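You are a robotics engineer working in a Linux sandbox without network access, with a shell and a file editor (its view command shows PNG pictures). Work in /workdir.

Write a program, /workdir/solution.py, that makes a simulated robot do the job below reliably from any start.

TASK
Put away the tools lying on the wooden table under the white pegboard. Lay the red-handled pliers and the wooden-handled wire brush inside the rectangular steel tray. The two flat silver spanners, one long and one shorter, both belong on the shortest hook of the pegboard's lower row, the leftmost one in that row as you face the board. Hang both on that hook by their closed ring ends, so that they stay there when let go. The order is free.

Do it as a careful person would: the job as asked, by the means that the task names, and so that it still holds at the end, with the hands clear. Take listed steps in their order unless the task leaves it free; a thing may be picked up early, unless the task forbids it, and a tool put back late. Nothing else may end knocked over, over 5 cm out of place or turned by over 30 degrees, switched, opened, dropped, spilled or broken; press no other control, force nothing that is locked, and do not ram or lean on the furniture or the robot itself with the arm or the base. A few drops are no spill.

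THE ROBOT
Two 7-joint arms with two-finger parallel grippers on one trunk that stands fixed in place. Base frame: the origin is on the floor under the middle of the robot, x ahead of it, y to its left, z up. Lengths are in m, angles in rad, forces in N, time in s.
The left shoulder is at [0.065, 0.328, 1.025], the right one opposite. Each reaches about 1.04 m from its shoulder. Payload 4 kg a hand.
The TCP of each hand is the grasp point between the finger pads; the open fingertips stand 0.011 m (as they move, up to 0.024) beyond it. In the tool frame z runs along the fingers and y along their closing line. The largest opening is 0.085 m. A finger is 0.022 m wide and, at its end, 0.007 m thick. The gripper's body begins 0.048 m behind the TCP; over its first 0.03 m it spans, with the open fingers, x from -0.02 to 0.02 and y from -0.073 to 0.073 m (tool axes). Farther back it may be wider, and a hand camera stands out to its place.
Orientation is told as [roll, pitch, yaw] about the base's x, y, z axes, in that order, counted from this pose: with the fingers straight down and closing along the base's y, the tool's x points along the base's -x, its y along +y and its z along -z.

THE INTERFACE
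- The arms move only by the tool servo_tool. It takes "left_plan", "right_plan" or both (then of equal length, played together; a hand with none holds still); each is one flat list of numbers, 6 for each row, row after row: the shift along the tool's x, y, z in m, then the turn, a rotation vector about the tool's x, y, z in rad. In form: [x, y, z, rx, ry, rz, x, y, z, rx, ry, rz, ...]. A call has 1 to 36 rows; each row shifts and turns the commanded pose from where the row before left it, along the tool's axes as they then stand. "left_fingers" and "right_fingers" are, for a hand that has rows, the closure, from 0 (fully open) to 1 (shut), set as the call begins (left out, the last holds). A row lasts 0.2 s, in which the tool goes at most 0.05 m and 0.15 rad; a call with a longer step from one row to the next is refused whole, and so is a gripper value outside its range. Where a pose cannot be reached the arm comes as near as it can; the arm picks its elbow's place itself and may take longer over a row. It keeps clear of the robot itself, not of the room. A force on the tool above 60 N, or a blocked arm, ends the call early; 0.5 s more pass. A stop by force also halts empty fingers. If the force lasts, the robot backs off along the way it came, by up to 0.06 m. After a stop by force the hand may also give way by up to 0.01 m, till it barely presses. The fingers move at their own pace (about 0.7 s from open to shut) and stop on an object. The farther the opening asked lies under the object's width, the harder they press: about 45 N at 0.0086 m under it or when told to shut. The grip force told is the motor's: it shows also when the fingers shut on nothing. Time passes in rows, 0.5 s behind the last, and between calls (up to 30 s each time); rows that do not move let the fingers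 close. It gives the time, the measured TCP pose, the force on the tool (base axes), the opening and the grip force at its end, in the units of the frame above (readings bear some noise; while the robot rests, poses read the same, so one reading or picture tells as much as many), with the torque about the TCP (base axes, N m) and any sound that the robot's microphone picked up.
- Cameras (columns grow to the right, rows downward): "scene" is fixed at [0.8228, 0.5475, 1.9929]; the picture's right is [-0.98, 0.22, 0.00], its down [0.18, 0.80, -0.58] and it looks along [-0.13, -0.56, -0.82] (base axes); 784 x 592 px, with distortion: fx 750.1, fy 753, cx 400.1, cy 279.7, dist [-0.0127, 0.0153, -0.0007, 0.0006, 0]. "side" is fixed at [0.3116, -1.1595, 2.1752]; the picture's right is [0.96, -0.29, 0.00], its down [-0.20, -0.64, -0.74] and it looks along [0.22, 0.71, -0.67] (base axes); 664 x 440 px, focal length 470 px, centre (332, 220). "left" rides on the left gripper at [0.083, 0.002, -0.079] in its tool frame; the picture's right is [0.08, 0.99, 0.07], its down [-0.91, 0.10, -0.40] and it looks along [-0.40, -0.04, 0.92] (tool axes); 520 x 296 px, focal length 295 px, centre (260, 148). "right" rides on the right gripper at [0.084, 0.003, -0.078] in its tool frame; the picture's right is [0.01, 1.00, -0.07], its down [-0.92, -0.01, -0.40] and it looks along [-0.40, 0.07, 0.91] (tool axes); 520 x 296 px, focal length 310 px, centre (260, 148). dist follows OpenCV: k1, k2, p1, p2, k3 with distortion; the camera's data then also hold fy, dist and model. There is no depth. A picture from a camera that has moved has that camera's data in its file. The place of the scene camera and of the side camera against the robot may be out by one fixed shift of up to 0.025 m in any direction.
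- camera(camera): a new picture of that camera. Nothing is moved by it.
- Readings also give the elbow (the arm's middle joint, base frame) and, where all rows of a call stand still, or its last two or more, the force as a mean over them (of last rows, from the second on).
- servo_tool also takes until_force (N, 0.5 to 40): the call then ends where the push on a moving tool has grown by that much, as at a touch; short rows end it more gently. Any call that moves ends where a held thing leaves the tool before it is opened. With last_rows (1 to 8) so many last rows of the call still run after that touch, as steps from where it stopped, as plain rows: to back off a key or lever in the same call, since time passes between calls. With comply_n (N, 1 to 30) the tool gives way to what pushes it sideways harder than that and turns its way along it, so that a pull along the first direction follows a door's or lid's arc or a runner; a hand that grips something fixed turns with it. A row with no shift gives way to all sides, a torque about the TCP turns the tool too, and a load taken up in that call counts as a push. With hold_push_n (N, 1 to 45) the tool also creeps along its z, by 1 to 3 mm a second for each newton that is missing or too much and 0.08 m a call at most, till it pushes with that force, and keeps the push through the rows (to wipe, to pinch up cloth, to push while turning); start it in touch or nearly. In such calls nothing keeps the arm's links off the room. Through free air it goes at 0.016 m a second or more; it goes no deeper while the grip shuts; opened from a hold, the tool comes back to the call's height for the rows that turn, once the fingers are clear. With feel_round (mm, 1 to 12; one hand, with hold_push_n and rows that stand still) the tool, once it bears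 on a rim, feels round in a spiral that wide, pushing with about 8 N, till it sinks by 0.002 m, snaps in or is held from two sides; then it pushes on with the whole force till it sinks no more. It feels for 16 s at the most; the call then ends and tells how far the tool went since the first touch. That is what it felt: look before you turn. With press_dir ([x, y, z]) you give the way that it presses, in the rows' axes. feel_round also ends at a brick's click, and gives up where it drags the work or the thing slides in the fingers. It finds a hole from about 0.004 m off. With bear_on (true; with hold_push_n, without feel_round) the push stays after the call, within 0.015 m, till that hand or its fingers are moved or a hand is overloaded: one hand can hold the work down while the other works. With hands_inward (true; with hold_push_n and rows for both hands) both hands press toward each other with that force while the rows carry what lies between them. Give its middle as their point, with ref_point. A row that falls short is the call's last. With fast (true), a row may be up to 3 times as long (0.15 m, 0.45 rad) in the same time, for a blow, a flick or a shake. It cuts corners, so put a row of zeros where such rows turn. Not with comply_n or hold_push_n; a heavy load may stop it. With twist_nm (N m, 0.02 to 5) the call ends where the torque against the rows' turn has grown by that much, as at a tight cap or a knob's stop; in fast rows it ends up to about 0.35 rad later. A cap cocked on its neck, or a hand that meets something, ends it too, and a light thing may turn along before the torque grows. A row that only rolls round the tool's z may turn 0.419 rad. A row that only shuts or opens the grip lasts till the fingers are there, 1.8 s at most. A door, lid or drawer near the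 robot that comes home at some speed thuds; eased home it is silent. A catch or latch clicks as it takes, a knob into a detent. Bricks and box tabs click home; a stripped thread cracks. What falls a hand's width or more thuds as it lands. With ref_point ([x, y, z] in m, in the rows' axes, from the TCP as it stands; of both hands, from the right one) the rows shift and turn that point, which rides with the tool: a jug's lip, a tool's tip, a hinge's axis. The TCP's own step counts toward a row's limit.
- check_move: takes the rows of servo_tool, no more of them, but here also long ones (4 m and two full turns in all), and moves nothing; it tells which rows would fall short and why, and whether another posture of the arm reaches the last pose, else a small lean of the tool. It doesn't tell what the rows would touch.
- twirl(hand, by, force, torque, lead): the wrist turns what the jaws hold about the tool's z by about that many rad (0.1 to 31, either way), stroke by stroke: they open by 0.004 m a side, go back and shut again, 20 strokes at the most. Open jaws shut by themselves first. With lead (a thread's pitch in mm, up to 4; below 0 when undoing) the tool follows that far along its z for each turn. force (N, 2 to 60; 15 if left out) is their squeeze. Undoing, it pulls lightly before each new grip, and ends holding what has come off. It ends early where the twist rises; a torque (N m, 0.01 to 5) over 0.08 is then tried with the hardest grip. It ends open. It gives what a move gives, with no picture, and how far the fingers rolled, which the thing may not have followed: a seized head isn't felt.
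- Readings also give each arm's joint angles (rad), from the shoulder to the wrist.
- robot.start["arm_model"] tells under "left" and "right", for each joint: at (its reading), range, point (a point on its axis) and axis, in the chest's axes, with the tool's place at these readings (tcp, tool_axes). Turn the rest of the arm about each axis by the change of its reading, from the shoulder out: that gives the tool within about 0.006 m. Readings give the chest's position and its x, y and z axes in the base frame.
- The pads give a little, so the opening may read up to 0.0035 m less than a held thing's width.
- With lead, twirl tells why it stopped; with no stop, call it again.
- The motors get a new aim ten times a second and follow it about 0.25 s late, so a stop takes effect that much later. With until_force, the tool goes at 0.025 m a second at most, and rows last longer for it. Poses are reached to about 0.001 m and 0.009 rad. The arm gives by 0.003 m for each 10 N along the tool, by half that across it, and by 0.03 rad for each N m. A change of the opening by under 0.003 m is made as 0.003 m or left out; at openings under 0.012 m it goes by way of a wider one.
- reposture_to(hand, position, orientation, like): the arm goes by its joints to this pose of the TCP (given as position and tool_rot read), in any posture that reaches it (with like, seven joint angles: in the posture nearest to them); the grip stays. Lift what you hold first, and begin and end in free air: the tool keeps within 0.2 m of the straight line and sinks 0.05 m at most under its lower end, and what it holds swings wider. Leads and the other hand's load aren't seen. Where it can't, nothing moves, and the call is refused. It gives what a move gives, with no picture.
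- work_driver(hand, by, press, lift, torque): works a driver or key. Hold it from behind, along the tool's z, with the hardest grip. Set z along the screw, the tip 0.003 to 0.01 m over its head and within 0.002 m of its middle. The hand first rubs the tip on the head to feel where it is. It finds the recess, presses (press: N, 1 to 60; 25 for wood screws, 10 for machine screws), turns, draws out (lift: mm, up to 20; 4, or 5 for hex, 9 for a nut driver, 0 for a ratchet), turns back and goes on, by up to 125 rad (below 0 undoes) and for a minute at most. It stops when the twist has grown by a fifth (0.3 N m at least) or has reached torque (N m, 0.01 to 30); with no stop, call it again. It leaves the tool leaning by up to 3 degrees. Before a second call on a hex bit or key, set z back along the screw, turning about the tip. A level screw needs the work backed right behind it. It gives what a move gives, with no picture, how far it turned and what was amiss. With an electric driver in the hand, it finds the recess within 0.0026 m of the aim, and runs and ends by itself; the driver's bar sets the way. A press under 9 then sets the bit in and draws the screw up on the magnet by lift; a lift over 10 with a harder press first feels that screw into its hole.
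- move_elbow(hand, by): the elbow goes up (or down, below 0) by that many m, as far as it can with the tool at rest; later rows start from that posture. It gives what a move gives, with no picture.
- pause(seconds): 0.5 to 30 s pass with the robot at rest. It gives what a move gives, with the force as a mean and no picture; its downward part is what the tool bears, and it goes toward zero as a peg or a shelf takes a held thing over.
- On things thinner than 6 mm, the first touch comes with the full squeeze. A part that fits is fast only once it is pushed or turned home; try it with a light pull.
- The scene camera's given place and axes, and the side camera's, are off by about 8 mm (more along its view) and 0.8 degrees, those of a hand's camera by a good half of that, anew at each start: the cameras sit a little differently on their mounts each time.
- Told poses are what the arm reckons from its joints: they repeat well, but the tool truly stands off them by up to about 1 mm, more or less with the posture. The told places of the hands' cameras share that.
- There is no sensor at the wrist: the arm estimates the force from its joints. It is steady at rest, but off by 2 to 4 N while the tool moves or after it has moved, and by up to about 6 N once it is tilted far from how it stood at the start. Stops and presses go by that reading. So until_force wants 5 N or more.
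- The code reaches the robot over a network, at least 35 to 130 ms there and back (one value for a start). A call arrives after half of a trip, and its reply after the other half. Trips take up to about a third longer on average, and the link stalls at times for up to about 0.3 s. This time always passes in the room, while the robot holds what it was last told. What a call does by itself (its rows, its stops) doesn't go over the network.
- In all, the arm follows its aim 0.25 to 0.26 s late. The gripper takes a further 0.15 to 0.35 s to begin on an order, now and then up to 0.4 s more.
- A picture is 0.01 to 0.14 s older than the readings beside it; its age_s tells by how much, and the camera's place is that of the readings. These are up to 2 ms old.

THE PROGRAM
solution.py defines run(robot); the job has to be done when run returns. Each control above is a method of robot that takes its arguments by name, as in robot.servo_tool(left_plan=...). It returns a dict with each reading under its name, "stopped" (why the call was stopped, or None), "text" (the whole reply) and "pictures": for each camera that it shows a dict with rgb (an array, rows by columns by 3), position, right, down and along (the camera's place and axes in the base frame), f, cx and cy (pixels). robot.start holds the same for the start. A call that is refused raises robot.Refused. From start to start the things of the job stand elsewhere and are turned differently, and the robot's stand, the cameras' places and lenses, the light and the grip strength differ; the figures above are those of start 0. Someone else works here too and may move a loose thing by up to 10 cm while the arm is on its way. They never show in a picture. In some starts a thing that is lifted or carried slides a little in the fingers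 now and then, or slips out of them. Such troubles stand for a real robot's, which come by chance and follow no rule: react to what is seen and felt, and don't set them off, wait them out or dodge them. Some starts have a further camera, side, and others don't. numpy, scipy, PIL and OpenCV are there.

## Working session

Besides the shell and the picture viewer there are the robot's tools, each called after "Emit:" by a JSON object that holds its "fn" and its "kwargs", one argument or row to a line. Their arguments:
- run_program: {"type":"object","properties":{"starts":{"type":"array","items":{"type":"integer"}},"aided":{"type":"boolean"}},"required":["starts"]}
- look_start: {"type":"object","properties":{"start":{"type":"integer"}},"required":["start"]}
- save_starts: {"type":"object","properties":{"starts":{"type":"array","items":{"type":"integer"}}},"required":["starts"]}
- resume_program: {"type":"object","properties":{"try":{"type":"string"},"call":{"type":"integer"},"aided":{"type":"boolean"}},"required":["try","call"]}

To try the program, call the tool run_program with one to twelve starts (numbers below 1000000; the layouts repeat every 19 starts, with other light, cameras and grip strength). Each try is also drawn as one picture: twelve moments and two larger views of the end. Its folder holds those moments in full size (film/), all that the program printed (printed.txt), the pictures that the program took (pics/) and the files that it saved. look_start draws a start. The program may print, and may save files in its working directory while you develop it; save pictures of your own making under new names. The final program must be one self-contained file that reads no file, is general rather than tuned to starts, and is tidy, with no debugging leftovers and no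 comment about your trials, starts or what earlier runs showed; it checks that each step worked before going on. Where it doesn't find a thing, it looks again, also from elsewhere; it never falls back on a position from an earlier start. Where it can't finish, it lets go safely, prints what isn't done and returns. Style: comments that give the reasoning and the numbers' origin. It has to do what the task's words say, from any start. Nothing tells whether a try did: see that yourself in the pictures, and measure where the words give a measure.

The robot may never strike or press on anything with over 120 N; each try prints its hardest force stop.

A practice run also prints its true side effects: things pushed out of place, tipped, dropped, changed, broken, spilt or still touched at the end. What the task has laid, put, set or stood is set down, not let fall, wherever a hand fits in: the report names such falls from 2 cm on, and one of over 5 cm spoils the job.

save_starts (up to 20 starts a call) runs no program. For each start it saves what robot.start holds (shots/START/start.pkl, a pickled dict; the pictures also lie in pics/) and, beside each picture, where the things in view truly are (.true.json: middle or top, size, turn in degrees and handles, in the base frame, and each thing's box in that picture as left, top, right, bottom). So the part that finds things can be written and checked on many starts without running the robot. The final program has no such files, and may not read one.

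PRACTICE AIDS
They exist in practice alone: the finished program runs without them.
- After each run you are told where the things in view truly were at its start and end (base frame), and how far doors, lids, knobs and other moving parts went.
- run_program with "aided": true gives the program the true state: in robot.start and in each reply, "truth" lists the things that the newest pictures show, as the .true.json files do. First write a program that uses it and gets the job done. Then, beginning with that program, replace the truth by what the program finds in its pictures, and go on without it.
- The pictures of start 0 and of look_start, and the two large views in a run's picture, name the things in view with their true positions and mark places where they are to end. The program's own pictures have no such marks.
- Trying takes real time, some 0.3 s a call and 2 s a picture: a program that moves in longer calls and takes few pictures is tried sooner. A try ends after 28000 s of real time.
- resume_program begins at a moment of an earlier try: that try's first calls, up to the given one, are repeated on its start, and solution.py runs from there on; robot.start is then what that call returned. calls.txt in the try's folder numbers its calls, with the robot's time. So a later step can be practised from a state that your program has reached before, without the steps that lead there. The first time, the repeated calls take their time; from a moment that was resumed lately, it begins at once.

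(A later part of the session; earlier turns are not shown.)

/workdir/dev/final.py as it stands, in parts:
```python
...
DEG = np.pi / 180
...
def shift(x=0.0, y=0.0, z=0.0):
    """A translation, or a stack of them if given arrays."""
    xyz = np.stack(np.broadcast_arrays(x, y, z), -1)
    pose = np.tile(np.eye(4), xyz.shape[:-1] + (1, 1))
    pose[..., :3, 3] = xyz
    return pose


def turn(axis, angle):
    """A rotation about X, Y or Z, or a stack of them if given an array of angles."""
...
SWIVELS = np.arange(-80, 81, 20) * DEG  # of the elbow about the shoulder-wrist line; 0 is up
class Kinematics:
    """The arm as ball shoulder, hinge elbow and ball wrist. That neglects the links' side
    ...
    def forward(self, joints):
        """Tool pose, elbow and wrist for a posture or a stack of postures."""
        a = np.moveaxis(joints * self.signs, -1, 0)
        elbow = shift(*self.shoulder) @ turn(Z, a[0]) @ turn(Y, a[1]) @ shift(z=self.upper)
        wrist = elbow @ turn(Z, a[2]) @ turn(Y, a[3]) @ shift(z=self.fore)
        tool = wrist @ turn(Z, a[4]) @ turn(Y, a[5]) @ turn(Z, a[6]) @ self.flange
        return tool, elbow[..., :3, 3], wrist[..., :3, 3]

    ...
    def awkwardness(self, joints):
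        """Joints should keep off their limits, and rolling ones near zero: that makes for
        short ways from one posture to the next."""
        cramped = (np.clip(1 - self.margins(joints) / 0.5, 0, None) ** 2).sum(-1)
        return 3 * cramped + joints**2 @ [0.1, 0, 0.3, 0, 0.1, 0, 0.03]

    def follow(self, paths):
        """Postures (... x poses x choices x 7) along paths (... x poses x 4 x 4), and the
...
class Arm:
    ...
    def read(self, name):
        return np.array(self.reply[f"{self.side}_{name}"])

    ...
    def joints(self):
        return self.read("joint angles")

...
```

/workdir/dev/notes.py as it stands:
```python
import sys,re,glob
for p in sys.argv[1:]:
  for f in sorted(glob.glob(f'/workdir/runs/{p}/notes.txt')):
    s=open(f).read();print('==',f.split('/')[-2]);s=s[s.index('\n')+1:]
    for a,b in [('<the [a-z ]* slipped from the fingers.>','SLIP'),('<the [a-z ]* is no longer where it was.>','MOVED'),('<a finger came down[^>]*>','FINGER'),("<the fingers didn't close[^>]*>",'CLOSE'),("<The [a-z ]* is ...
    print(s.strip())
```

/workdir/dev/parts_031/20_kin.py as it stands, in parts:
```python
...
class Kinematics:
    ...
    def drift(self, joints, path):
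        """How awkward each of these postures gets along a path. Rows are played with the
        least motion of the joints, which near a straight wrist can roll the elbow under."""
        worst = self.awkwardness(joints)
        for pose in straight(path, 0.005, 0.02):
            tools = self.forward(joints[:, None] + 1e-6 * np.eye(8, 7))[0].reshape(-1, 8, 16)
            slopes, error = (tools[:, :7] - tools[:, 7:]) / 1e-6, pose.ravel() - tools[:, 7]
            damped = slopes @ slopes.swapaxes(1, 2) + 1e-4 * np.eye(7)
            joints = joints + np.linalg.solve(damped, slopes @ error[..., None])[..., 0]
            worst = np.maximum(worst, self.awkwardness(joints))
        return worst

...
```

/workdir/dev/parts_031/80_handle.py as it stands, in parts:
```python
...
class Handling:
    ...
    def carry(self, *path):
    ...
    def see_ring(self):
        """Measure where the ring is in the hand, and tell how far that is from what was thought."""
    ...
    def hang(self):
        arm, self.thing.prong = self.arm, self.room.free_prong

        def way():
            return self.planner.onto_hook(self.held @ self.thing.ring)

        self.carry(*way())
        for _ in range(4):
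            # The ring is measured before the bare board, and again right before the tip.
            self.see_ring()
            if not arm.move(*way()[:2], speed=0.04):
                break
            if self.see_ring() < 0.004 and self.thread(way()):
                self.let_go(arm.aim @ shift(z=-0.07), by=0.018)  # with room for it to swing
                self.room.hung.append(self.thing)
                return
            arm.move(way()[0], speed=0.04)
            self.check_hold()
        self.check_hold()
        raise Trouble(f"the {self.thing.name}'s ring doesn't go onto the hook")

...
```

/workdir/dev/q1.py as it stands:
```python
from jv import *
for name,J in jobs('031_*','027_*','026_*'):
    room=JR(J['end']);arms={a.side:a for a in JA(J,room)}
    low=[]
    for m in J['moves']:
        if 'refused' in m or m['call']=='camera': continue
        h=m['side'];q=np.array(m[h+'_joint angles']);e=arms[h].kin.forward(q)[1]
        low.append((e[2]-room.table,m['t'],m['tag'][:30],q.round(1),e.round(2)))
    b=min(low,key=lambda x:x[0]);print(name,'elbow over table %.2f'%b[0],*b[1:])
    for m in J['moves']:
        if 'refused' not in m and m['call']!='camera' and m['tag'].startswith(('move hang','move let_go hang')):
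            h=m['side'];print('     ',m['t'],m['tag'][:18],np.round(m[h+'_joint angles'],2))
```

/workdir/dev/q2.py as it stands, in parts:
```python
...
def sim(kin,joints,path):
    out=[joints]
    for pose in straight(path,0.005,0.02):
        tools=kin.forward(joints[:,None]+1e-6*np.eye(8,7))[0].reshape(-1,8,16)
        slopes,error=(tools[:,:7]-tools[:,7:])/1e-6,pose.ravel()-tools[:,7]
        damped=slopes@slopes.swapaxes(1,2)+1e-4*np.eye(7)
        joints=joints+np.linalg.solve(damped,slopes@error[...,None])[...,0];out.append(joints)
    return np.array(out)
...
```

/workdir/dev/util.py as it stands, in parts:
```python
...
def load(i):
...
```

```bash
cd /workdir/dev; cat > q3.py <<'E'
from q2 import *
from multiprocessing import Pool
D=pickle.load(open('hangpaths.pkl','rb'))
def one(i):
    name,h,model,chest,path,q0=D[i];kin=Kinematics(model,np.array(chest));rng=np.random.default_rng(i)
    (post,*_),costs=kin.follow(path);S=sim(kin,post,path);costs=costs+0.06*((post-q0)**2).sum(-1)
    aw=kin.awkwardness(S);q6=np.abs(S[...,5])
    bad=np.zeros(len(post));N=12
    for _ in range(N):
        P=path.copy();c=shift(z=0.1);P[3:]=P[3:]@c@turn(Y,rng.normal()*0.07)@np.linalg.inv(c)@shift(*rng.normal(size=3)*0.004)
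        T=sim(kin,post+rng.normal(size=7)*0.03,np.array([P[0]@shift(z=-0.02),*P])@turn(X,rng.normal()*0.015))
        bad+=(kin.awkwardness(T).max(0)>8)/N
    out=[]
    for w,lim in((0,1),(3,0.3),(6,0.3),(6,0.4),(10,0.4),(10,0.5)):
        d=(aw+w*np.clip(1-q6/lim,0,1)**2).max(0);k=np.argmin(costs+d)
        out.append((bad[k],q6[:,k].min(),np.tile(SWIVELS,2)[k]/DEG,kin.forward(S[:,k])[1][:,2].min(),aw[:,k].max()))
    return name,np.array(out)
with Pool(8) as p: R=p.map(one,range(len(D)))
for n,o in R:
    if o[0,1]<0.3: print(n,' | '.join('%.2f %.2f %4.0f %.2f'%tuple(x[:4]) for x in o))
A=np.array([o for n,o in R]);print(A[:,:,0].mean(0),A[:,:,3].min(0),A[:,:,4].max(0))
E
nproc; time OMP_NUM_THREADS=1 python q3.py
```

```text
2
031_start114 0.00 0.19   40 1.08 | 0.00 0.19   40 1.08 | 0.00 0.46  -40 1.11 | 0.00 0.46  -40 1.11 | 0.00 0.46  -40 1.11 | 0.00 0.46  -40 1.11
031_start114 0.00 0.29  -20 1.13 | 0.00 0.29  -20 1.13 | 0.00 0.29  -20 1.13 | 0.00 0.29  -20 1.13 | 0.00 0.49  -40 1.11 | 0.00 0.49  -40 1.11
031_start116 0.00 0.25   20 1.14 | 0.00 0.25   20 1.14 | 0.00 0.25   20 1.14 | 0.00 0.32  -20 1.15 | 0.00 0.52   40 1.11 | 0.00 0.52   40 1.11
031_start116 0.00 0.24   20 1.17 | 0.00 0.24   20 1.17 | 0.00 0.50   40 1.12 | 0.00 0.50   40 1.12 | 0.00 0.50   40 1.12 | 0.00 0.50   40 1.12
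031_start117 0.17 0.18    0 1.14 | 0.00 0.42  -20 1.12 | 0.00 0.42  -20 1.12 | 0.00 0.42  -20 1.12 | 0.00 0.42  -20 1.12 | 0.00 0.42  -20 1.12
031_start117 0.00 0.11    0 1.19 | 0.00 0.43  -20 1.16 | 0.00 0.43  -20 1.16 | 0.00 0.43  -20 1.16 | 0.00 0.43  -20 1.16 | 0.00 0.43  -20 1.16
031_start120 0.00 0.28    0 1.26 | 0.00 0.28    0 1.26 | 0.00 0.28    0 1.26 | 0.00 0.61   20 1.21 | 0.00 0.61   20 1.21 | 0.00 0.61   20 1.21
031_start120 0.00 0.21    0 1.27 | 0.00 0.21    0 1.27 | 0.00 0.21    0 1.27 | 0.00 0.52   20 1.21 | 0.00 0.52   20 1.21 | 0.00 0.52   20 1.21
031_start121 0.00 0.14    0 1.13 | 0.00 0.43  -20 1.12 | 0.00 0.43  -20 1.12 | 0.00 0.43  -20 1.12 | 0.00 0.43  -20 1.12 | 0.00 0.43  -20 1.12
031_start122 0.00 0.11    0 1.28 | 0.00 0.11    0 1.28 | 0.00 0.39   20 1.17 | 0.00 0.39   20 1.17 | 0.00 0.39   20 1.17 | 0.00 0.39   20 1.17
031_start122 0.00 0.01    0 1.31 | 0.00 0.28   20 1.15 | 0.00 0.28   20 1.15 | 0.00 0.28   20 1.15 | 0.00 0.55   40 1.12 | 0.00 0.55   40 1.12
031_start123 0.00 0.26  -20 1.14 | 0.00 0.26  -20 1.14 | 0.00 0.26  -20 1.14 | 0.00 0.26  -20 1.14 | 0.00 0.48  -40 1.11 | 0.00 0.48  -40 1.11
027_start17 0.00 0.16  -20 1.09 | 0.00 0.16  -20 1.09 | 0.00 0.31   20 1.12 | 0.00 0.38  -40 1.07 | 0.00 0.38  -40 1.07 | 0.00 0.38  -40 1.07
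027_start17 0.00 0.24  -20 1.14 | 0.00 0.24  -20 1.14 | 0.00 0.24  -20 1.14 | 0.00 0.46  -40 1.10 | 0.00 0.46  -40 1.10 | 0.00 0.46  -40 1.10
027_start18 0.00 0.27  -20 1.11 | 0.00 0.27  -20 1.11 | 0.00 0.27  -20 1.11 | 0.00 0.27  -20 1.11 | 0.00 0.49  -40 1.09 | 0.00 0.49  -40 1.09
027_start21 0.08 0.13    0 1.28 | 0.08 0.13    0 1.28 | 0.08 0.13    0 1.28 | 0.00 0.40  -20 1.17 | 0.00 0.40  -20 1.17 | 0.00 0.44   40 1.08
027_start6 0.00 0.28    0 1.25 | 0.00 0.28    0 1.25 | 0.00 0.28    0 1.25 | 0.00 0.57   20 1.20 | 0.00 0.57   20 1.20 | 0.00 0.57   20 1.20
027_start6 0.00 0.19    0 1.29 | 0.00 0.60   20 1.24 | 0.00 0.60   20 1.24 | 0.00 0.60   20 1.24 | 0.00 0.60   20 1.24 | 0.00 0.60   20 1.24
027_start7 0.25 0.02    0 1.13 | 0.00 0.41  -20 1.12 | 0.00 0.41  -20 1.12 | 0.00 0.41  -20 1.12 | 0.00 0.41  -20 1.12 | 0.00 0.41  -20 1.12
027_start8 0.08 0.05    0 1.28 | 0.00 0.37   20 1.17 | 0.00 0.37   20 1.17 | 0.00 0.37   20 1.17 | 0.00 0.37   20 1.17 | 0.00 0.64   40 1.14
027_start8 0.08 0.06    0 1.29 | 0.00 0.23   20 1.13 | 0.00 0.23   20 1.13 | 0.00 0.50   40 1.11 | 0.00 0.50   40 1.11 | 0.00 0.50   40 1.11
026_start13 0.08 0.12    0 1.17 | 0.00 0.38  -20 1.14 | 0.00 0.38  -20 1.14 | 0.00 0.38  -20 1.14 | 0.00 0.38  -20 1.14 | 0.00 0.38  -20 1.14
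026_start3 0.08 0.18    0 1.14 | 0.08 0.43  -20 1.13 | 0.08 0.43  -20 1.13 | 0.08 0.43  -20 1.13 | 0.08 0.43  -20 1.13 | 0.08 0.43  -20 1.13
026_start3 0.00 0.18    0 1.18 | 0.00 0.44  -20 1.16 | 0.00 0.44  -20 1.16 | 0.00 0.44  -20 1.16 | 0.00 0.44  -20 1.16 | 0.00 0.44  -20 1.16
026_start7 0.17 0.11    0 1.13 | 0.08 0.41  -20 1.12 | 0.08 0.41  -20 1.12 | 0.08 0.41  -20 1.12 | 0.08 0.41  -20 1.12 | 0.08 0.41  -20 1.12
026_start9 0.00 0.24   20 1.12 | 0.00 0.24   20 1.12 | 0.00 0.24   20 1.12 | 0.00 0.47   40 1.09 | 0.00 0.47   40 1.09 | 0.00 0.47   40 1.09
026_start9 0.00 0.29  -20 1.14 | 0.00 0.29  -20 1.14 | 0.00 0.29  -20 1.14 | 0.00 0.29  -20 1.14 | 0.00 0.50  -40 1.11 | 0.00 0.50  -40 1.11
[0.02 0.01 0.01 0.01 0.01 0.01] [1.08 1.08 1.11 1.07 1.07 1.07] [1.58 1.58 1.58 1.58 1.58 1.68]
real	0m8.842s
user	0m16.698s
sys	0m0.152s
```

```bash
cd /workdir/dev; python jv.py 031_start123 345 372 m 2>&1 | cut -c1-330 | head -40; python jv.py 031_start123 428 450 m 2>&1 | grep -v "^[0-9]* repos.*: " | cut -c1-330 | tail -22;  python jv.py 031_start121 470 520 m 2>&1 | cut -c1-250
```

```text
168 345.4 servo l move pick_up [0.515, 0.166, 0.811] F [0.9, 0.2, -2.0] w 0.0223 [0.9, 1.1, 0.4, 1.2, 0.3, 1.4, -2.3]  
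169 347.7 servo l move withdraw carry hang [0.515, 0.166, 0.941] F [1.2, 1.3, -1.2] w 0.0223 [0.9, 0.9, 0.4, 1.2, 0.4, 1.6, -2.2]  
170 351.1 servo l move swing travel carry hang [0.752, 0.308, 1.228] F [2.1, 0.5, -1.1] w 0.0223 [0.8, 0.5, 0.6, 1.4, 1.0, 0.8, -2.0]  
171 355.1 servo l move swing travel carry hang [0.726, 0.419, 1.428] F [-2.1, 2.2, -0.3] w 0.0223 [-0.5, 0.1, -0.4, 1.5, 2.7, 0.1, -2.7]  
172 reposture_to ask reposture swing travel carry hang it found no way there; nothing moved
173 reposture_to ask reposture travel carry hang it found no way there; nothing moved
174 364.1 repos l ask reposture travel carry hang [0.725, 0.419, 1.43] F [0.1, -0.1, -2.8] w 0.0223 [1.0, 0.3, 1.6, 1.5, 1.3, -0.5, -1.7]  
175 366.3 servo l move travel carry hang [0.837, 0.432, 1.431] F [0.3, 0.6, -1.6] w 0.0223 [0.5, 0.6, 1.3, 1.1, 1.3, -0.6, -2.0]  
177 369.0 servo l move hang [0.868, 0.435, 1.41] F [-0.1, -0.8, -2.1] w 0.0223 [0.4, 0.7, 1.3, 0.9, 1.6, -0.7, -2.4]  
210 reposture_to ask reposture swing travel carry hang it found no way there; nothing moved
211 reposture_to ask reposture travel carry hang it found no way there; nothing moved
213 reposture_to ask reposture travel carry hang it found no way there; nothing moved
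214 reposture_to ask reposture travel carry hang it found no way there; nothing moved
172 reposture_to ask reposture swing travel carry hang it found no way there; nothing moved
173 reposture_to ask reposture travel carry hang it found no way there; nothing moved
205 428.8 servo l move close pick_up [0.657, 0.048, 0.792] F [2.3, 2.3, 5.4] w 0.0175 [-0.2, 1.1, -0.6, 1.5, -0.7, 0.5, 2.0]  
207 430.5 servo l move pick_up [0.656, 0.048, 0.81] F [2.4, 0.0, -1.7] w 0.0175 [-0.2, 1.1, -0.5, 1.5, -0.7, 0.6, 2.0]  
208 432.0 servo l move withdraw carry hang [0.656, 0.047, 0.941] F [-0.1, 0.1, -3.5] w 0.0175 [-0.2, 0.8, -0.5, 1.4, -0.7, 0.8, 1.7]  
209 437.4 servo l move swing travel carry hang [0.736, 0.394, 1.432] F [1.2, 1.2, 0.1] w 0.0175 [0.3, 0.1, 0.4, 1.5, -2.6, 0.0, 2.6]  
210 reposture_to ask reposture swing travel carry hang it found no way there; nothing moved
211 reposture_to ask reposture travel carry hang it found no way there; nothing moved
212 443.6 repos l ask reposture travel carry hang [0.735, 0.394, 1.433] F [1.7, -0.4, -2.5] w 0.0175 [0.0, 0.1, 0.1, 1.5, -2.4, -0.0, 2.4]  
213 reposture_to ask reposture travel carry hang it found no way there; nothing moved
214 reposture_to ask reposture travel carry hang it found no way there; nothing moved
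215 445.2 servo l move travel carry hang [0.843, 0.406, 1.433] F [0.8, 0.9, 0.0] w 0.0175 [-0.1, 0.4, -0.1, 1.1, -2.3, -0.1, 2.4]  
217 447.6 servo l move hang [0.872, 0.409, 1.409] F [1.0, -0.1, 0.5] w 0.0175 [-0.1, 0.5, -0.1, 1.0, -2.3, -0.1, 2.3]  
224 470.9 servo l move withdraw [0.848, 0.276, 1.242] F [-1.2, 2.8, 2.3] w 0.0405 [-0.1, 1.0, -0.3, 1.4, 0.1, -1.6, 0.3]  
225 472.2 servo l move [0.848, 0.276, 1.242] F [-1.6, 2.6, 2.1] w 0.0853 [-0.1, 1.0, -0.3, 1.4, 0.1, -1.6, 0.3]  
226 474.5 servo l move swing travel inspect_hook [0.75, 0.331, 1.307] F [0.6, 2.5, 0.4] w 0.0853 [-0.4, 0.4, -0.3, 1.8, 0.3, -0.8, -0.1]  
228 477.3 servo l move swing use look_closely find [0.645, 0.578, 1.423] F [0.5, 1.4, -0.6] w 0.0853 [-0.5, 0.0, -0.2, 1.5, 0.3, 0.1, -0.1]  
229 479.5 servo l move swing use look_closely find [0.4, 0.631, 1.506] F [-0.7, 1.4, 0.4] w 0.0853 [-0.7, -0.3, -0.0, 1.3, 0.2, 0.9, -0.1]  
230 482.4 servo l move swing use look_closely find [0.162, 0.485, 1.509] F [0.3, 0.5, -1.1] w 0.0853 [-0.8, -0.5, -0.1, 1.0, 0.2, 1.7, -0.1]  
231 485.8 servo r move swing travel look_closely fin [0.538, -0.39, 1.293] F [-1.1, 0.1, 0.3] w 0.0853 [-0.4, -0.0, -0.4, 1.3, 0.3, 1.2, -0.3]  
232 488.7 servo r move swing travel look_closely fin [0.562, -0.07, 0.987] F [-1.3, -1.2, 0.0] w 0.0853 [0.2, 0.5, -0.5, 1.6, 0.6, 0.9, -0.7]  
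233 490.9 repos r ask reposture swing travel look_cl [0.563, -0.069, 0.99] F [-1.4, -0.1, -0.2] w 0.0853 [0.6, 0.4, -0.0, 1.6, 0.2, 0.8, -0.4]  
235 495.2 servo r move swing use [0.508, -0.46, 1.315] F [-0.7, -0.3, -0.3] w 0.0853 [0.1, -0.1, 0.3, 1.3, 0.1, 1.2, -0.2]  
236 498.8 servo r move swing use [0.16, -0.484, 1.511] F [0.9, -0.6, -0.5] w 0.0853 [-0.4, -0.5, -0.2, 1.0, 0.6, 1.8, -0.4]  
237 501.3 repos r ask reposture swing use [0.159, -0.485, 1.51] F [-0.3, -0.7, -1.2] w 0.0853 [-1.0, -0.5, 0.0, 1.0, 0.0, 1.7, -0.0]  
238 506.6 servo l move swing travel reach_down [0.62, 0.303, 1.251] F [-0.1, 1.7, 0.0] w 0.0853 [-0.3, 0.2, -0.2, 1.3, -0.4, 1.1, 0.9]  
239 510.7 servo l move swing travel reach_down [0.623, -0.026, 0.936] F [-1.7, 2.3, -0.4] w 0.0853 [-0.1, 0.8, -0.6, 1.6, -0.8, 0.4, 1.6]  
240 512.3 servo l move [0.623, -0.026, 0.936] F [-1.0, 2.1, -0.4] w 0.0355 [-0.1, 0.8, -0.6, 1.6, -0.8, 0.4, 1.6]  
241 513.6 servo l move [0.623, -0.026, 0.936] F [-1.0, 2.1, -0.5] w 0.0853 [-0.1, 0.8, -0.6, 1.6, -0.8, 0.4, 1.6]  
242 518.5 servo l move swing use look_closely find [0.606, 0.398, 1.292] F [0.8, 1.4, -0.5] w 0.0853 [-0.4, 0.1, -0.1, 1.3, -0.4, 1.1, 0.8]  
```

```bash
cd /workdir/dev; cat ed.py; python - <<'E'
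def rep(f,a,b):
    s=open('parts/'+f).read();assert s.count(a)==1,(f,a);open('parts/'+f,'w').write(s.replace(a,b))
rep('20_kin.py','''        least motion of the joints, which near a straight wrist can roll the elbow under."""
        worst = self.awkwardness(joints)
''','''        least motion of the joints, which near a straight wrist can roll the elbow under.
        From within 0.1 rad of straight that can't be foreseen, so a tool that turns keeps off."""
        worst, turns = self.awkwardness(joints), not np.allclose(path[0][:, :3], path[-1][:, :3])
''')
rep('20_kin.py','''            worst = np.maximum(worst, self.awkwardness(joints))
''','''            straightness = np.clip(1 - np.abs(joints[:, 5]) / 0.4, 0, 1)
            worst = np.maximum(worst, self.awkwardness(joints) + 6 * turns * straightness**2)
''')
rep('80_handle.py','''        for _ in range(4):
            # The ring is measured before the bare board, and again right before the tip.
            self.see_ring()
''','''        for attempt in range(4):
            # The ring is measured before the bare board, and again right before the tip.
            self.see_ring()
            if attempt == 0 and arm.kin.drift(arm.joints[None], way())[0] > 4:
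                self.carry(*way())  # as the ring now sits, its way needs another posture
                continue
''')
E
sh mk.sh; sh fin.sh
```

```text
def rep(f,a,b,n=1):
    import glob
    f,=glob.glob(f'/workdir/dev/parts/{f}*');s=open(f).read();assert s.count(a)==n,(f,s.count(a),a);open(f,'w').write(s.replace(a,b))
def cut(f,a,z,b):
    "replace from a up to (not including) z; z None = to the end"
    import glob
    f,=glob.glob(f'/workdir/dev/parts/{f}*');s=open(f).read();assert s.count(a)==1,(f,s.count(a),a);i=s.index(a);j=len(s) if z is None else s.index(z,i+len(a));open(f,'w').write(s[:i]+b+s[j:])
unused {'_'} undefined set()
1991 lines; long: [] blank: 0
```

Emit:
{"fn": "run_program", "kwargs": {
  "starts": [120,123,126,127,128,129,130,131,132]
}}

```text
start 120: the program ran to its end; ended at 686 s after 336 calls; force stops 0; side effects: none; picture: runs/032_start120/film.png
truly, at the start (base frame, m): pliers middle [0.362, 0.512, 0.766], turned -54.0 degrees; sample tray middle [0.794, 0.184, 0.781], turned -169.0 degrees; wire brush middle [0.56, 0.623, 0.779], turned -51.0 degrees; spanner middle [0.467, 0.54, 0.764], turned 131.0 degrees; bottom left pegboard hook top [0.6, 1.011, 1.42], turned -47.0 degrees; spanner middle [0.536, 0.565, 0.763], turned 129.0 degrees
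truly, at the end (base frame, m): pliers middle [0.832, 0.164, 0.77], turned -170.0 degrees; sample tray middle [0.794, 0.184, 0.781], turned -169.0 degrees; wire brush middle [0.783, 0.233, 0.783], turned -153.0 degrees; spanner middle [0.602, 1.026, 1.294], turned -122.0 degrees; bottom left pegboard hook top [0.6, 1.011, 1.42], turned -47.0 degrees; spanner middle [0.603, 0.997, 1.319], turned -124.0 degrees; paint brush middle [0.732, 0.891, 1.519], turned -137.0 degrees
2 <All four tools are put away.>

start 123: the program ran to its end; ended at 592 s after 293 calls; force stops 0; side effects: none; picture: runs/032_start123/film.png
truly, at the start (base frame, m): pliers middle [0.543, -0.107, 0.775], turned -98.0 degrees; sample tray middle [0.685, -0.336, 0.79], turned -104.0 degrees; wire brush middle [0.751, -0.039, 0.788], turned 84.0 degrees; spanner middle [0.517, 0.159, 0.773], turned -88.0 degrees; bottom left pegboard hook top [0.994, 0.436, 1.43], turned -83.0 degrees; spanner middle [0.658, 0.038, 0.772], turned 103.0 degrees; intake form middle [0.552, 0.395, 0.768], its own corners [[0.435, 0.447, 0.768], [0.463, 0.302, 0.768], [0.669, 0.342, 0.768], [0.641, 0.487, 0.768]], 100% lying open
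truly, at the end (base frame, m): pliers middle [0.666, -0.299, 0.779], turned 76.0 degrees; sample tray middle [0.685, -0.336, 0.79], turned -104.0 degrees; wire brush middle [0.734, -0.345, 0.792], turned 61.0 degrees; spanner middle [1.003, 0.447, 1.304], turned -160.0 degrees; bottom left pegboard hook top [0.994, 0.436, 1.43], turned -83.0 degrees; spanner middle [0.99, 0.424, 1.328], turned -167.0 degrees; paint brush middle [1.03, 0.261, 1.528], turned -173.0 degrees
1 <All four tools are put away.>

start 126: the program ran to its end; ended at 723 s after 340 calls; force stops 0; side effects: none; picture: runs/032_start126/film.png
truly, at the start (base frame, m): pliers middle [0.714, -0.147, 0.777], turned -172.0 degrees; sample tray middle [0.885, -0.316, 0.791], turned 39.0 degrees; wire brush middle [0.771, 0.026, 0.789], turned 122.0 degrees; spanner middle [0.5, 0.042, 0.775], turned -57.0 degrees; bottom left pegboard hook top [0.768, 0.56, 1.431], turned -51.0 degrees; spanner middle [0.681, 0.06, 0.774], turned 129.0 degrees; intake form middle [0.417, 0.289, 0.769], its own corners [[0.29, 0.271, 0.77], [0.391, 0.163, 0.769], [0.544, 0.306, 0.769], [0.443, 0.414, 0.769]], 100% lying open
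truly, at the end (base frame, m): pliers middle [0.845, -0.295, 0.781], turned -170.0 degrees; sample tray middle [0.885, -0.316, 0.791], turned 39.0 degrees; wire brush middle [0.915, -0.352, 0.793], turned -155.0 degrees; spanner middle [0.771, 0.575, 1.305], turned -130.0 degrees; bottom left pegboard hook top [0.768, 0.56, 1.431], turned -51.0 degrees; spanner middle [0.77, 0.546, 1.329], turned -127.0 degrees; paint brush middle [0.892, 0.431, 1.529], turned -141.0 degrees
1 <All four tools are put away.>

start 127: the program ran to its end; ended at 716 s after 323 calls; force stops 0; side effects: none; picture: runs/032_start127/film.png
truly, at the start (base frame, m): pliers middle [0.479, -0.085, 0.767], turned -100.0 degrees; sample tray middle [0.607, -0.451, 0.782], turned -97.0 degrees; wire brush middle [0.712, -0.094, 0.779], turned 83.0 degrees; spanner middle [0.538, -0.035, 0.765], turned 92.0 degrees; bottom left pegboard hook top [1.009, 0.288, 1.421], turned -89.0 degrees; spanner middle [0.65, -0.144, 0.764], turned 96.0 degrees; intake form middle [0.566, 0.294, 0.76], its own corners [[0.455, 0.359, 0.76], [0.467, 0.212, 0.76], [0.676, 0.229, 0.76], [0.664, 0.376, 0.76]], 100% lying open
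truly, at the end (base frame, m): pliers middle [0.561, -0.468, 0.771], turned -82.0 degrees; sample tray middle [0.607, -0.451, 0.782], turned -97.0 degrees; wire brush middle [0.657, -0.455, 0.783], turned 98.0 degrees; spanner middle [1.021, 0.298, 1.295], turned -167.0 degrees; bottom left pegboard hook top [1.009, 0.288, 1.421], turned -89.0 degrees; spanner middle [1.002, 0.276, 1.319], turned -167.0 degrees; paint brush middle [1.026, 0.11, 1.519], turned -179.0 degrees
3 <All four tools are put away.>

start 128: the program ran to its end; ended at 494 s after 225 calls; force stops 0; side effects: none; picture: runs/032_start128/film.png
truly, at the start (base frame, m): pliers middle [0.489, -0.277, 0.759], turned 97.0 degrees; sample tray middle [0.635, -0.586, 0.774], turned -159.0 degrees; wire brush middle [0.689, -0.339, 0.772], turned -9.0 degrees; spanner middle [0.564, -0.087, 0.757], turned 80.0 degrees; bottom left pegboard hook top [1.022, 0.216, 1.414], turned -84.0 degrees; spanner middle [0.668, -0.128, 0.756], turned 107.0 degrees
truly, at the end (base frame, m): pliers middle [0.59, -0.574, 0.763], turned 7.0 degrees; sample tray middle [0.635, -0.586, 0.774], turned -159.0 degrees; wire brush middle [0.659, -0.625, 0.776], turned 36.0 degrees; spanner middle [1.033, 0.227, 1.288], turned -160.0 degrees; bottom left pegboard hook top [1.022, 0.216, 1.414], turned -84.0 degrees; spanner middle [1.015, 0.203, 1.312], turned -163.0 degrees; paint brush middle [1.054, 0.04, 1.512], turned -174.0 degrees
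0 <All four tools are put away.>

start 129: the program ran to its end; ended at 967 s after 401 calls; force stops 0; side effects: none; picture: runs/032_start129/film.png
truly, at the start (base frame, m): pliers middle [0.547, 0.058, 0.775], turned -52.0 degrees; sample tray middle [0.953, -0.138, 0.79], turned -180.0 degrees; wire brush middle [0.777, 0.238, 0.787], turned 136.0 degrees; spanner middle [0.605, 0.197, 0.773], turned 146.0 degrees; bottom left pegboard hook top [0.753, 0.646, 1.429], turned -48.0 degrees; spanner middle [0.725, 0.19, 0.772], turned 131.0 degrees; intake form middle [0.415, 0.359, 0.768], its own corners [[0.288, 0.335, 0.768], [0.395, 0.232, 0.768], [0.541, 0.382, 0.768], [0.435, 0.486, 0.768]], 100% lying open
truly, at the end (base frame, m): pliers middle [0.965, -0.084, 0.779], turned -165.0 degrees; sample tray middle [0.953, -0.138, 0.79], turned -180.0 degrees; wire brush middle [0.95, -0.187, 0.791], turned 166.0 degrees; spanner middle [0.751, 0.658, 1.304], turned -130.0 degrees; bottom left pegboard hook top [0.753, 0.646, 1.429], turned -48.0 degrees; spanner middle [0.754, 0.63, 1.328], turned -124.0 degrees; paint brush middle [0.883, 0.523, 1.527], turned -138.0 degrees
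3 <All four tools are put away.>

start 130: the program ran to its end; ended at 788 s after 342 calls; force stops 0; side effects: none; picture: runs/032_start130/film.png
truly, at the start (base frame, m): pliers middle [0.672, -0.197, 0.77], turned 38.0 degrees; sample tray middle [0.872, -0.312, 0.785], turned 49.0 degrees; wire brush middle [0.783, 0.023, 0.783], turned 132.0 degrees; spanner middle [0.475, -0.004, 0.768], turned -41.0 degrees; bottom left pegboard hook top [0.781, 0.515, 1.425], turned -52.0 degrees; spanner middle [0.714, -0.012, 0.767], turned 133.0 degrees; intake form middle [0.426, 0.249, 0.763], its own corners [[0.299, 0.232, 0.763], [0.398, 0.123, 0.763], [0.553, 0.265, 0.763], [0.454, 0.374, 0.763]], 100% lying open; sieve with pan middle [0.61, 0.433, 0.82], turned -111.0 degrees
truly, at the end (base frame, m): pliers middle [0.894, -0.276, 0.774], turned 11.0 degrees; sample tray middle [0.872, -0.312, 0.785], turned 49.0 degrees; wire brush middle [0.905, -0.346, 0.787], turned -147.0 degrees; spanner middle [0.783, 0.529, 1.299], turned -124.0 degrees; bottom left pegboard hook top [0.781, 0.515, 1.425], turned -52.0 degrees; spanner middle [0.783, 0.501, 1.323], turned -121.0 degrees; paint brush middle [0.903, 0.385, 1.523], turned -142.0 degrees
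1 <All four tools are put away.>

start 131: the program ran to its end; ended at 325 s after 132 calls; force stops 0; side effects: none; picture: runs/032_start131/film.png
truly, at the start (base frame, m): pliers middle [0.506, 0.036, 0.778], turned 59.0 degrees; sample tray middle [0.63, -0.367, 0.792], turned -72.0 degrees; wire brush middle [0.758, 0.1, 0.79], turned 102.0 degrees; spanner middle [0.593, 0.176, 0.776], turned 98.0 degrees; bottom left pegboard hook top [0.992, 0.466, 1.432], turned -83.0 degrees; spanner middle [0.671, 0.143, 0.774], turned 86.0 degrees; intake form middle [0.55, 0.425, 0.77], its own corners [[0.433, 0.478, 0.77], [0.461, 0.332, 0.77], [0.667, 0.372, 0.77], [0.639, 0.517, 0.77]], 100% lying open
truly, at the end (base frame, m): pliers middle [0.506, 0.036, 0.778], turned 59.0 degrees; sample tray middle [0.63, -0.367, 0.792], turned -72.0 degrees; wire brush middle [0.758, 0.1, 0.79], turned 102.0 degrees; spanner middle [0.593, 0.176, 0.776], turned 98.0 degrees; bottom left pegboard hook top [0.992, 0.466, 1.432], turned -83.0 degrees; spanner middle [0.671, 0.143, 0.774], turned 86.0 degrees; intake form middle [0.55, 0.425, 0.77], its own corners [[0.433, 0.478, 0.77], [0.461, 0.332, 0.77], [0.667, 0.372, 0.77], [0.639, 0.517, 0.77]], 100% lying open; sieve with pan middle [0.807, 0.411, 0.831], turned -74.0 degrees; rock lump middle [0.936, -0.105, 0.785], turned 152.0 degrees; chippings beaker middle [0.971, 0.248, 0.83], turned 135.0 degrees; sample scoop middle [1.015, 0.035, 0.791], turned 52.0 degrees
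Traceback (most recent call last):
  File "solution.py", line 2057, in run
    try: _run(robot)
         ~~~~^^^^^^^
  File "solution.py", line 2013, in run
    job.do()
    ~~~~~~^^
  File "solution.py", line 2002, in do
    self.put_away(tool, cost_limit)
    ~~~~~~~~~~~~~^^^^^^^^^^^^^^^^^^
  File "solution.py", line 1982, in put_away
    note("%.2f" % tool.likeness, arm and grip.purpose + arm.side[0].upper() + "%.0f(%.0f)" % (np.arcsin(grip.pose[2, 0]) / DEG, cost))  # DEV
                  ^^^^^^^^^^^^^
AttributeError: 'Thing' object has no attribute 'likeness'

-1 3d 0.43 [0 0]

start 132: the program ran to its end; ended at 636 s after 282 calls; force stops 0; side effects: none; picture: runs/032_start132/film.png
truly, at the start (base frame, m): pliers middle [0.514, -0.12, 0.761], turned -2.0 degrees; sample tray middle [0.615, -0.321, 0.776], turned -173.0 degrees; wire brush middle [0.735, 0.036, 0.773], turned 108.0 degrees; spanner middle [0.568, 0.101, 0.759], turned 91.0 degrees; bottom left pegboard hook top [1.0, 0.409, 1.415], turned -86.0 degrees; spanner middle [0.675, -0.061, 0.758], turned 106.0 degrees; intake form middle [0.557, 0.387, 0.754], its own corners [[0.442, 0.445, 0.754], [0.464, 0.299, 0.753], [0.671, 0.329, 0.753], [0.65, 0.476, 0.754]], 100% lying open
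truly, at the end (base frame, m): pliers middle [0.645, -0.287, 0.765], turned 7.0 degrees; sample tray middle [0.615, -0.321, 0.776], turned -173.0 degrees; wire brush middle [0.619, -0.367, 0.777], turned 172.0 degrees; spanner middle [1.009, 0.42, 1.289], turned -163.0 degrees; bottom left pegboard hook top [1.0, 0.409, 1.415], turned -86.0 degrees; spanner middle [0.992, 0.397, 1.313], turned -161.0 degrees; paint brush middle [1.028, 0.233, 1.513], turned -176.0 degrees
1 <All four tools are put away.>
```

```bash
cd /workdir/dev; python notes.py '032_*'; cat ../runs/032_start131/notes.txt; sed -i "s/'031_\*','027_\*','026_\*'/sys.argv[1]/" q1.py; python q1.py '032_*' | grep -v let_go.hang.\\[ ; python jv.py 032_start131 130 230 v
```

```text
== 032_start120
B @159 .89 layL18(1) .92/0 .92/0 w30.0 .71/0 dz13 put back <the B came down on something.> 
B @245 3d .83 [0 0] .88 layL18(2) .92/1 .92/0 w30.0 .72/1 dz14 put back <the B came down on something.> 
B @338 3d .83 [0 0] .89 layL18(2) .91/1 .83/1 w30.0 .76/2 dz4 
P @421 .89 layL-22(1) .97/0 .89/0 z-.9 w48.8 .80/5 dz4 
L @479 .75 hangL50(2) .82/3 .82/1 z-.1 w22.3 .82/0 r0.55 REPOSTURE REPOSTURE r0.55 r0.44 ok hung 36/50 
S @569 .73 hangL50(1) .75/2 .76/1 z-.0 w17.5 .74/0 r0.54 r0.43 ok hung 61/50 hung 62/51 <All four tools are put away.>
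== 032_start123
B @160 .75 layR33(2) .65/2 .60/1 w30.0 .46/1 dz2 
P @253 .96 layR0(0) .89/2 .89/1 z-2.2 w48.7 .82/3 dz2 
L @314 .72 hangL50(3) .82/1 .82/3 z0.7 w22.3 .85/6 STOP@348 SLIP 
L @352 wide 3d .54 [0 0] .72 hangL50(3) .79/1 .83/3 z0.7 w22.3 .85/1 REFUSED REPOSTURE REFUSED REPOSTURE REFUSED REPOSTURE REFUSED REPOSTURE REFUSED r0.52 r0.48 r0.38 ok hung 37/50 
S @475 .71 hangL50(2) .76/3 .74/1 z0.5 w17.5 .70/1 REFUSED REPOSTURE REFUSED REPOSTURE REFUSED REPOSTURE REFUSED REPOSTURE REFUSED r0.54 r0.55 r0.43 ok hung 62/50 hung 60/51 <All four tools are put away.>
== 032_start126
B @175 .64 layL18(9) .73/2 .85/1 w30.0 .74/1 dz-0 
B @252 .84 layR33(2) .80/1 .66/1 w30.0 .69/2 dz2 
P @320 .86 layR18(2) .92/1 .92/1 z-1.1 w48.9 .91/2 dz1 
L @372 .69 layR0(11) .68/1 .73/1 z-.0 w23.2 .79/4 dz-0 
L @457 .67 hangL50(5) .80/3 .86/1 z-.0 w22.4 .81/6 r0.51 r0.42 ok hung 36/41 
S @534 .70 hangL50(2) .74/3 .78/0 z0.1 w17.3 .75/1 STOP@574 SLIP 
S @577 wide 3d .51 [0 0] .67 hangL50(2) .70/2 .70/1 z0.0 w17.3 .65/5 r0.54 r0.42 ok hung 61/26 hung 60/34 <All four tools are put away.>
== 032_start127
B @156 .80 layR18(1) .73/2 .13/14 <the B must have been moved.> 
B @227 .61 layR0(1) .65/2 .71/1 w29.9 .70/1 STOP@256 SLIP 
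B @259 wide 3d .72 [0 0] .82 layR0(8) .78/1 .80/2 w19.1 .66/1 dz2 
P @351 .91 layR18(17) .91/2 .88/1 z0.9 w49.0 .87/1 dz3 
L @406 .77 hangL50(5) .82/3 .85/1 z-.2 w22.3 .80/2 r0.49 r0.38 ok hung 36/48 
S @484 wide .78 hangL50(2) .73/3 .75/0 z-.0 w17.3 .72/1 STOP@548 SLIP 
S @552 wide 3d .53 [0 0] .74 hangL50(2) .73/2 .74/0 z-.1 w17.3 .71/0 r0.49 r0.39 ok hung 60/49 hung 61/50 <All four tools are put away.>
== 032_start128
B @156 .70 layR0(1) .69/5 .63/1 w29.6 .51/1 dz2 
P @245 .89 layR0(0) .88/1 .88/2 z-1.3 w49.1 .77/2 dz1 
L @294 .75 hangL46(2) .82/6 .80/2 z0.9 w22.6 .77/3 r0.53 r0.43 ok hung 37/49 
S @382 .68 hangL42(1) .75/3 .76/1 z1.0 w17.5 .74/1 r0.48 r0.34 ok hung 61/51 hung 61/49 <All four tools are put away.>
== 032_start129
B @178 .86 layL18(9) .94/1 .87/1 w30.1 .81/2 dz-1 
B @253 .84 layR45(3) .83/3 .67/1 w30.1 .74/3 dz8 
P @319 .96 layR45(4) .89/1 .86/1 z-.6 w48.3 .82/1 STOP@382 SLIP 
P @386 wide 3d .82 [0 0] .95 layR45(4) .90/1 .85/1 z-.4 w48.3 .83/1 put back <the hand doesn't get the P to its place.> 
P @544 3d .84 [0 0] .97 layR45(5) .99/2 .99/1 z-.4 w48.3 .97/1 dz3 
L @683 .81 hangL50(3) .86/3 .87/1 z0.4 w22.4 .85/1 r0.56 r0.47 ok hung 36/45 
S @777 .78 hangL50(1) .80/4 .79/1 z0.8 w17.6 .77/2 STOP@815 SLIP 
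S @818 wide 3d .58 [0 0] .85 hangL50(1) .83/3 .85/0 z0.8 w17.6 .75/1 r0.57 r0.42 ok hung 61/44 hung 62/48 <All four tools are put away.>
== 032_start130
B @178 .68 layL18(8) .76/3 .70/1 w29.6 .73/1 dz0 
B @248 .70 layR33(2) .80/2 .68/2 w30.0 .76/1 dz6 
P @312 .91 layR33(2) .92/1 .85/2 z2.0 z2.0 w48.3 .82/0 dz4 
L @357 .72 layR0(7) .81/2 .78/2 z0.5 w23.1 .93/0 dz0 
L @441 .73 hangL50(1) .72/4 .77/1 z0.6 w22.5 .76/1 STOP@481 SLIP 
L @485 wide 3d .57 [0 0] .77 hangL50(1) .73/4 .78/0 z0.6 w22.5 .75/1 r0.48 r0.43 ok hung 36/49 
S @644 .69 hangL50(1) .67/4 .66/0 z0.8 w17.6 .62/1 r0.49 r0.43 ok hung 60/44 hung 60/49 <All four tools are put away.>
== 032_start131
B @177 all wide 3d .31 [2 60] 3d .43 [0 0]
== 032_start132
B @161 .88 layL33(4) .88/1 .85/1 w30.1 .78/1 dz1 
P @258 .93 layR0(0) .88/2 .85/1 z-.9 w48.7 .79/2 dz2 
L @314 .73 hangL50(1) .82/3 .83/1 z1.1 w22.9 .79/2 STOP@370 SLIP 
L @373 wide 3d .52 [0 0] .73 hangL50(1) .83/6 .82/2 z1.1 w22.9 .80/1 r0.49 r0.43 ok hung 36/51 
S @499 .72 hangL50(1) .71/2 .67/1 z1.3 w17.7 .64/1 r0.51 r0.40 ok hung 63/53 hung 63/51 <All four tools are put away.>
board 145 left cal 563 Ez1.1/1.2 hook 0.25 0.09 0.07 Ez0.1 0.34 [0.992 0.465 1.432] cal 440 Ez0.7/1.1 table 0.773 p0.81 t0.71 l0.64 s0.56 
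wire brush @177 all wide 3d 0.31 [ 2 60] 3d 0.43 [0 0] 
032_start120 elbow over table 0.41 130.4 move swing travel calibrate ca [ 0.5  1.2 -0.2  0.6  0.7 -0.9 -0.6] [ 0.4  -0.13  1.17]
      543.1 move hang [-0.36  0.53  1.32  1.19  1.43 -0.85 -1.98]
      629.3 move hang [-1.28  0.34 -0.37  1.32  1.39 -0.18 -1.25]
      448.1 move hang [ 0.29  0.7   1.34  0.75  1.76 -0.82 -2.6 ]
      534.2 move hang [-0.53  0.64 -1.    1.   -1.49 -0.43  2.05]
032_start126 elbow over table 0.40 140.4 move travel calibrate calibrat [ 0.5  1.2  0.1  0.5  0.3 -0.9 -0.5] [ 0.4  -0.13  1.17]
      514.4 move hang [ 0.36  0.13  0.3   1.47 -1.7  -0.76  1.61]
      665.8 move hang [ 0.24  0.2   0.16  1.32 -1.8  -0.8   1.74]
032_start127 elbow over table 0.35 467.3 move thread hang [-0.1  1.4 -1.1  0.5  0.7 -0.8  0.4] [0.47 0.39 1.11]
      457.5 move hang [-0.37  0.66 -1.    1.   -1.38 -0.49  1.95]
      654.2 move hang [-0.23  0.66 -0.83  0.91 -1.44 -0.44  1.95]
032_start128 elbow over table 0.39 369.1 move thread hang [ 0.1  1.3 -0.5  0.5  0.1 -0.9  0.6] [0.46 0.3  1.14]
      358.1 move hang [-0.02  0.7  -0.81  0.78 -1.57 -0.72  2.1 ]
      446.5 move hang [ 0.14  0.71 -0.54  0.61 -1.87 -0.72  2.27]
032_start129 elbow over table 0.36 670.4 move lower lay [ 0.2  1.3 -0.   0.6  0.   0.4  0. ] [ 0.46 -0.23  1.12]
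      756.2 move hang [ 0.16  0.12  0.3   1.44 -1.82 -0.61  1.74]
      899.0 move hang [-0.09  0.17 -0.05  1.47 -1.51 -0.69  1.49]
032_start130 elbow over table 0.40 281.1 move close pick_up [ 0.7  1.2  0.1  0.7  0.5  0.8 -1. ] [ 0.35 -0.06  1.17]
      623.3 move hang [ 0.43  0.14  0.27  1.57 -1.48 -0.83  1.39]
      718.4 move hang [ 0.55  0.21  0.42  1.48 -1.55 -0.8   1.44]
032_start131 elbow over table 0.47 144.7 move travel calibrate calibrat [ 0.2  1.   0.1  0.9  0.1 -1.1 -0.5] [ 0.41 -0.26  1.24]
      471.3 move hang [ 0.43  0.56  1.02  1.22  1.22 -0.42 -1.69]
      560.2 move hang [-0.49  0.61 -0.89  1.04 -1.47 -0.35  1.94]
```

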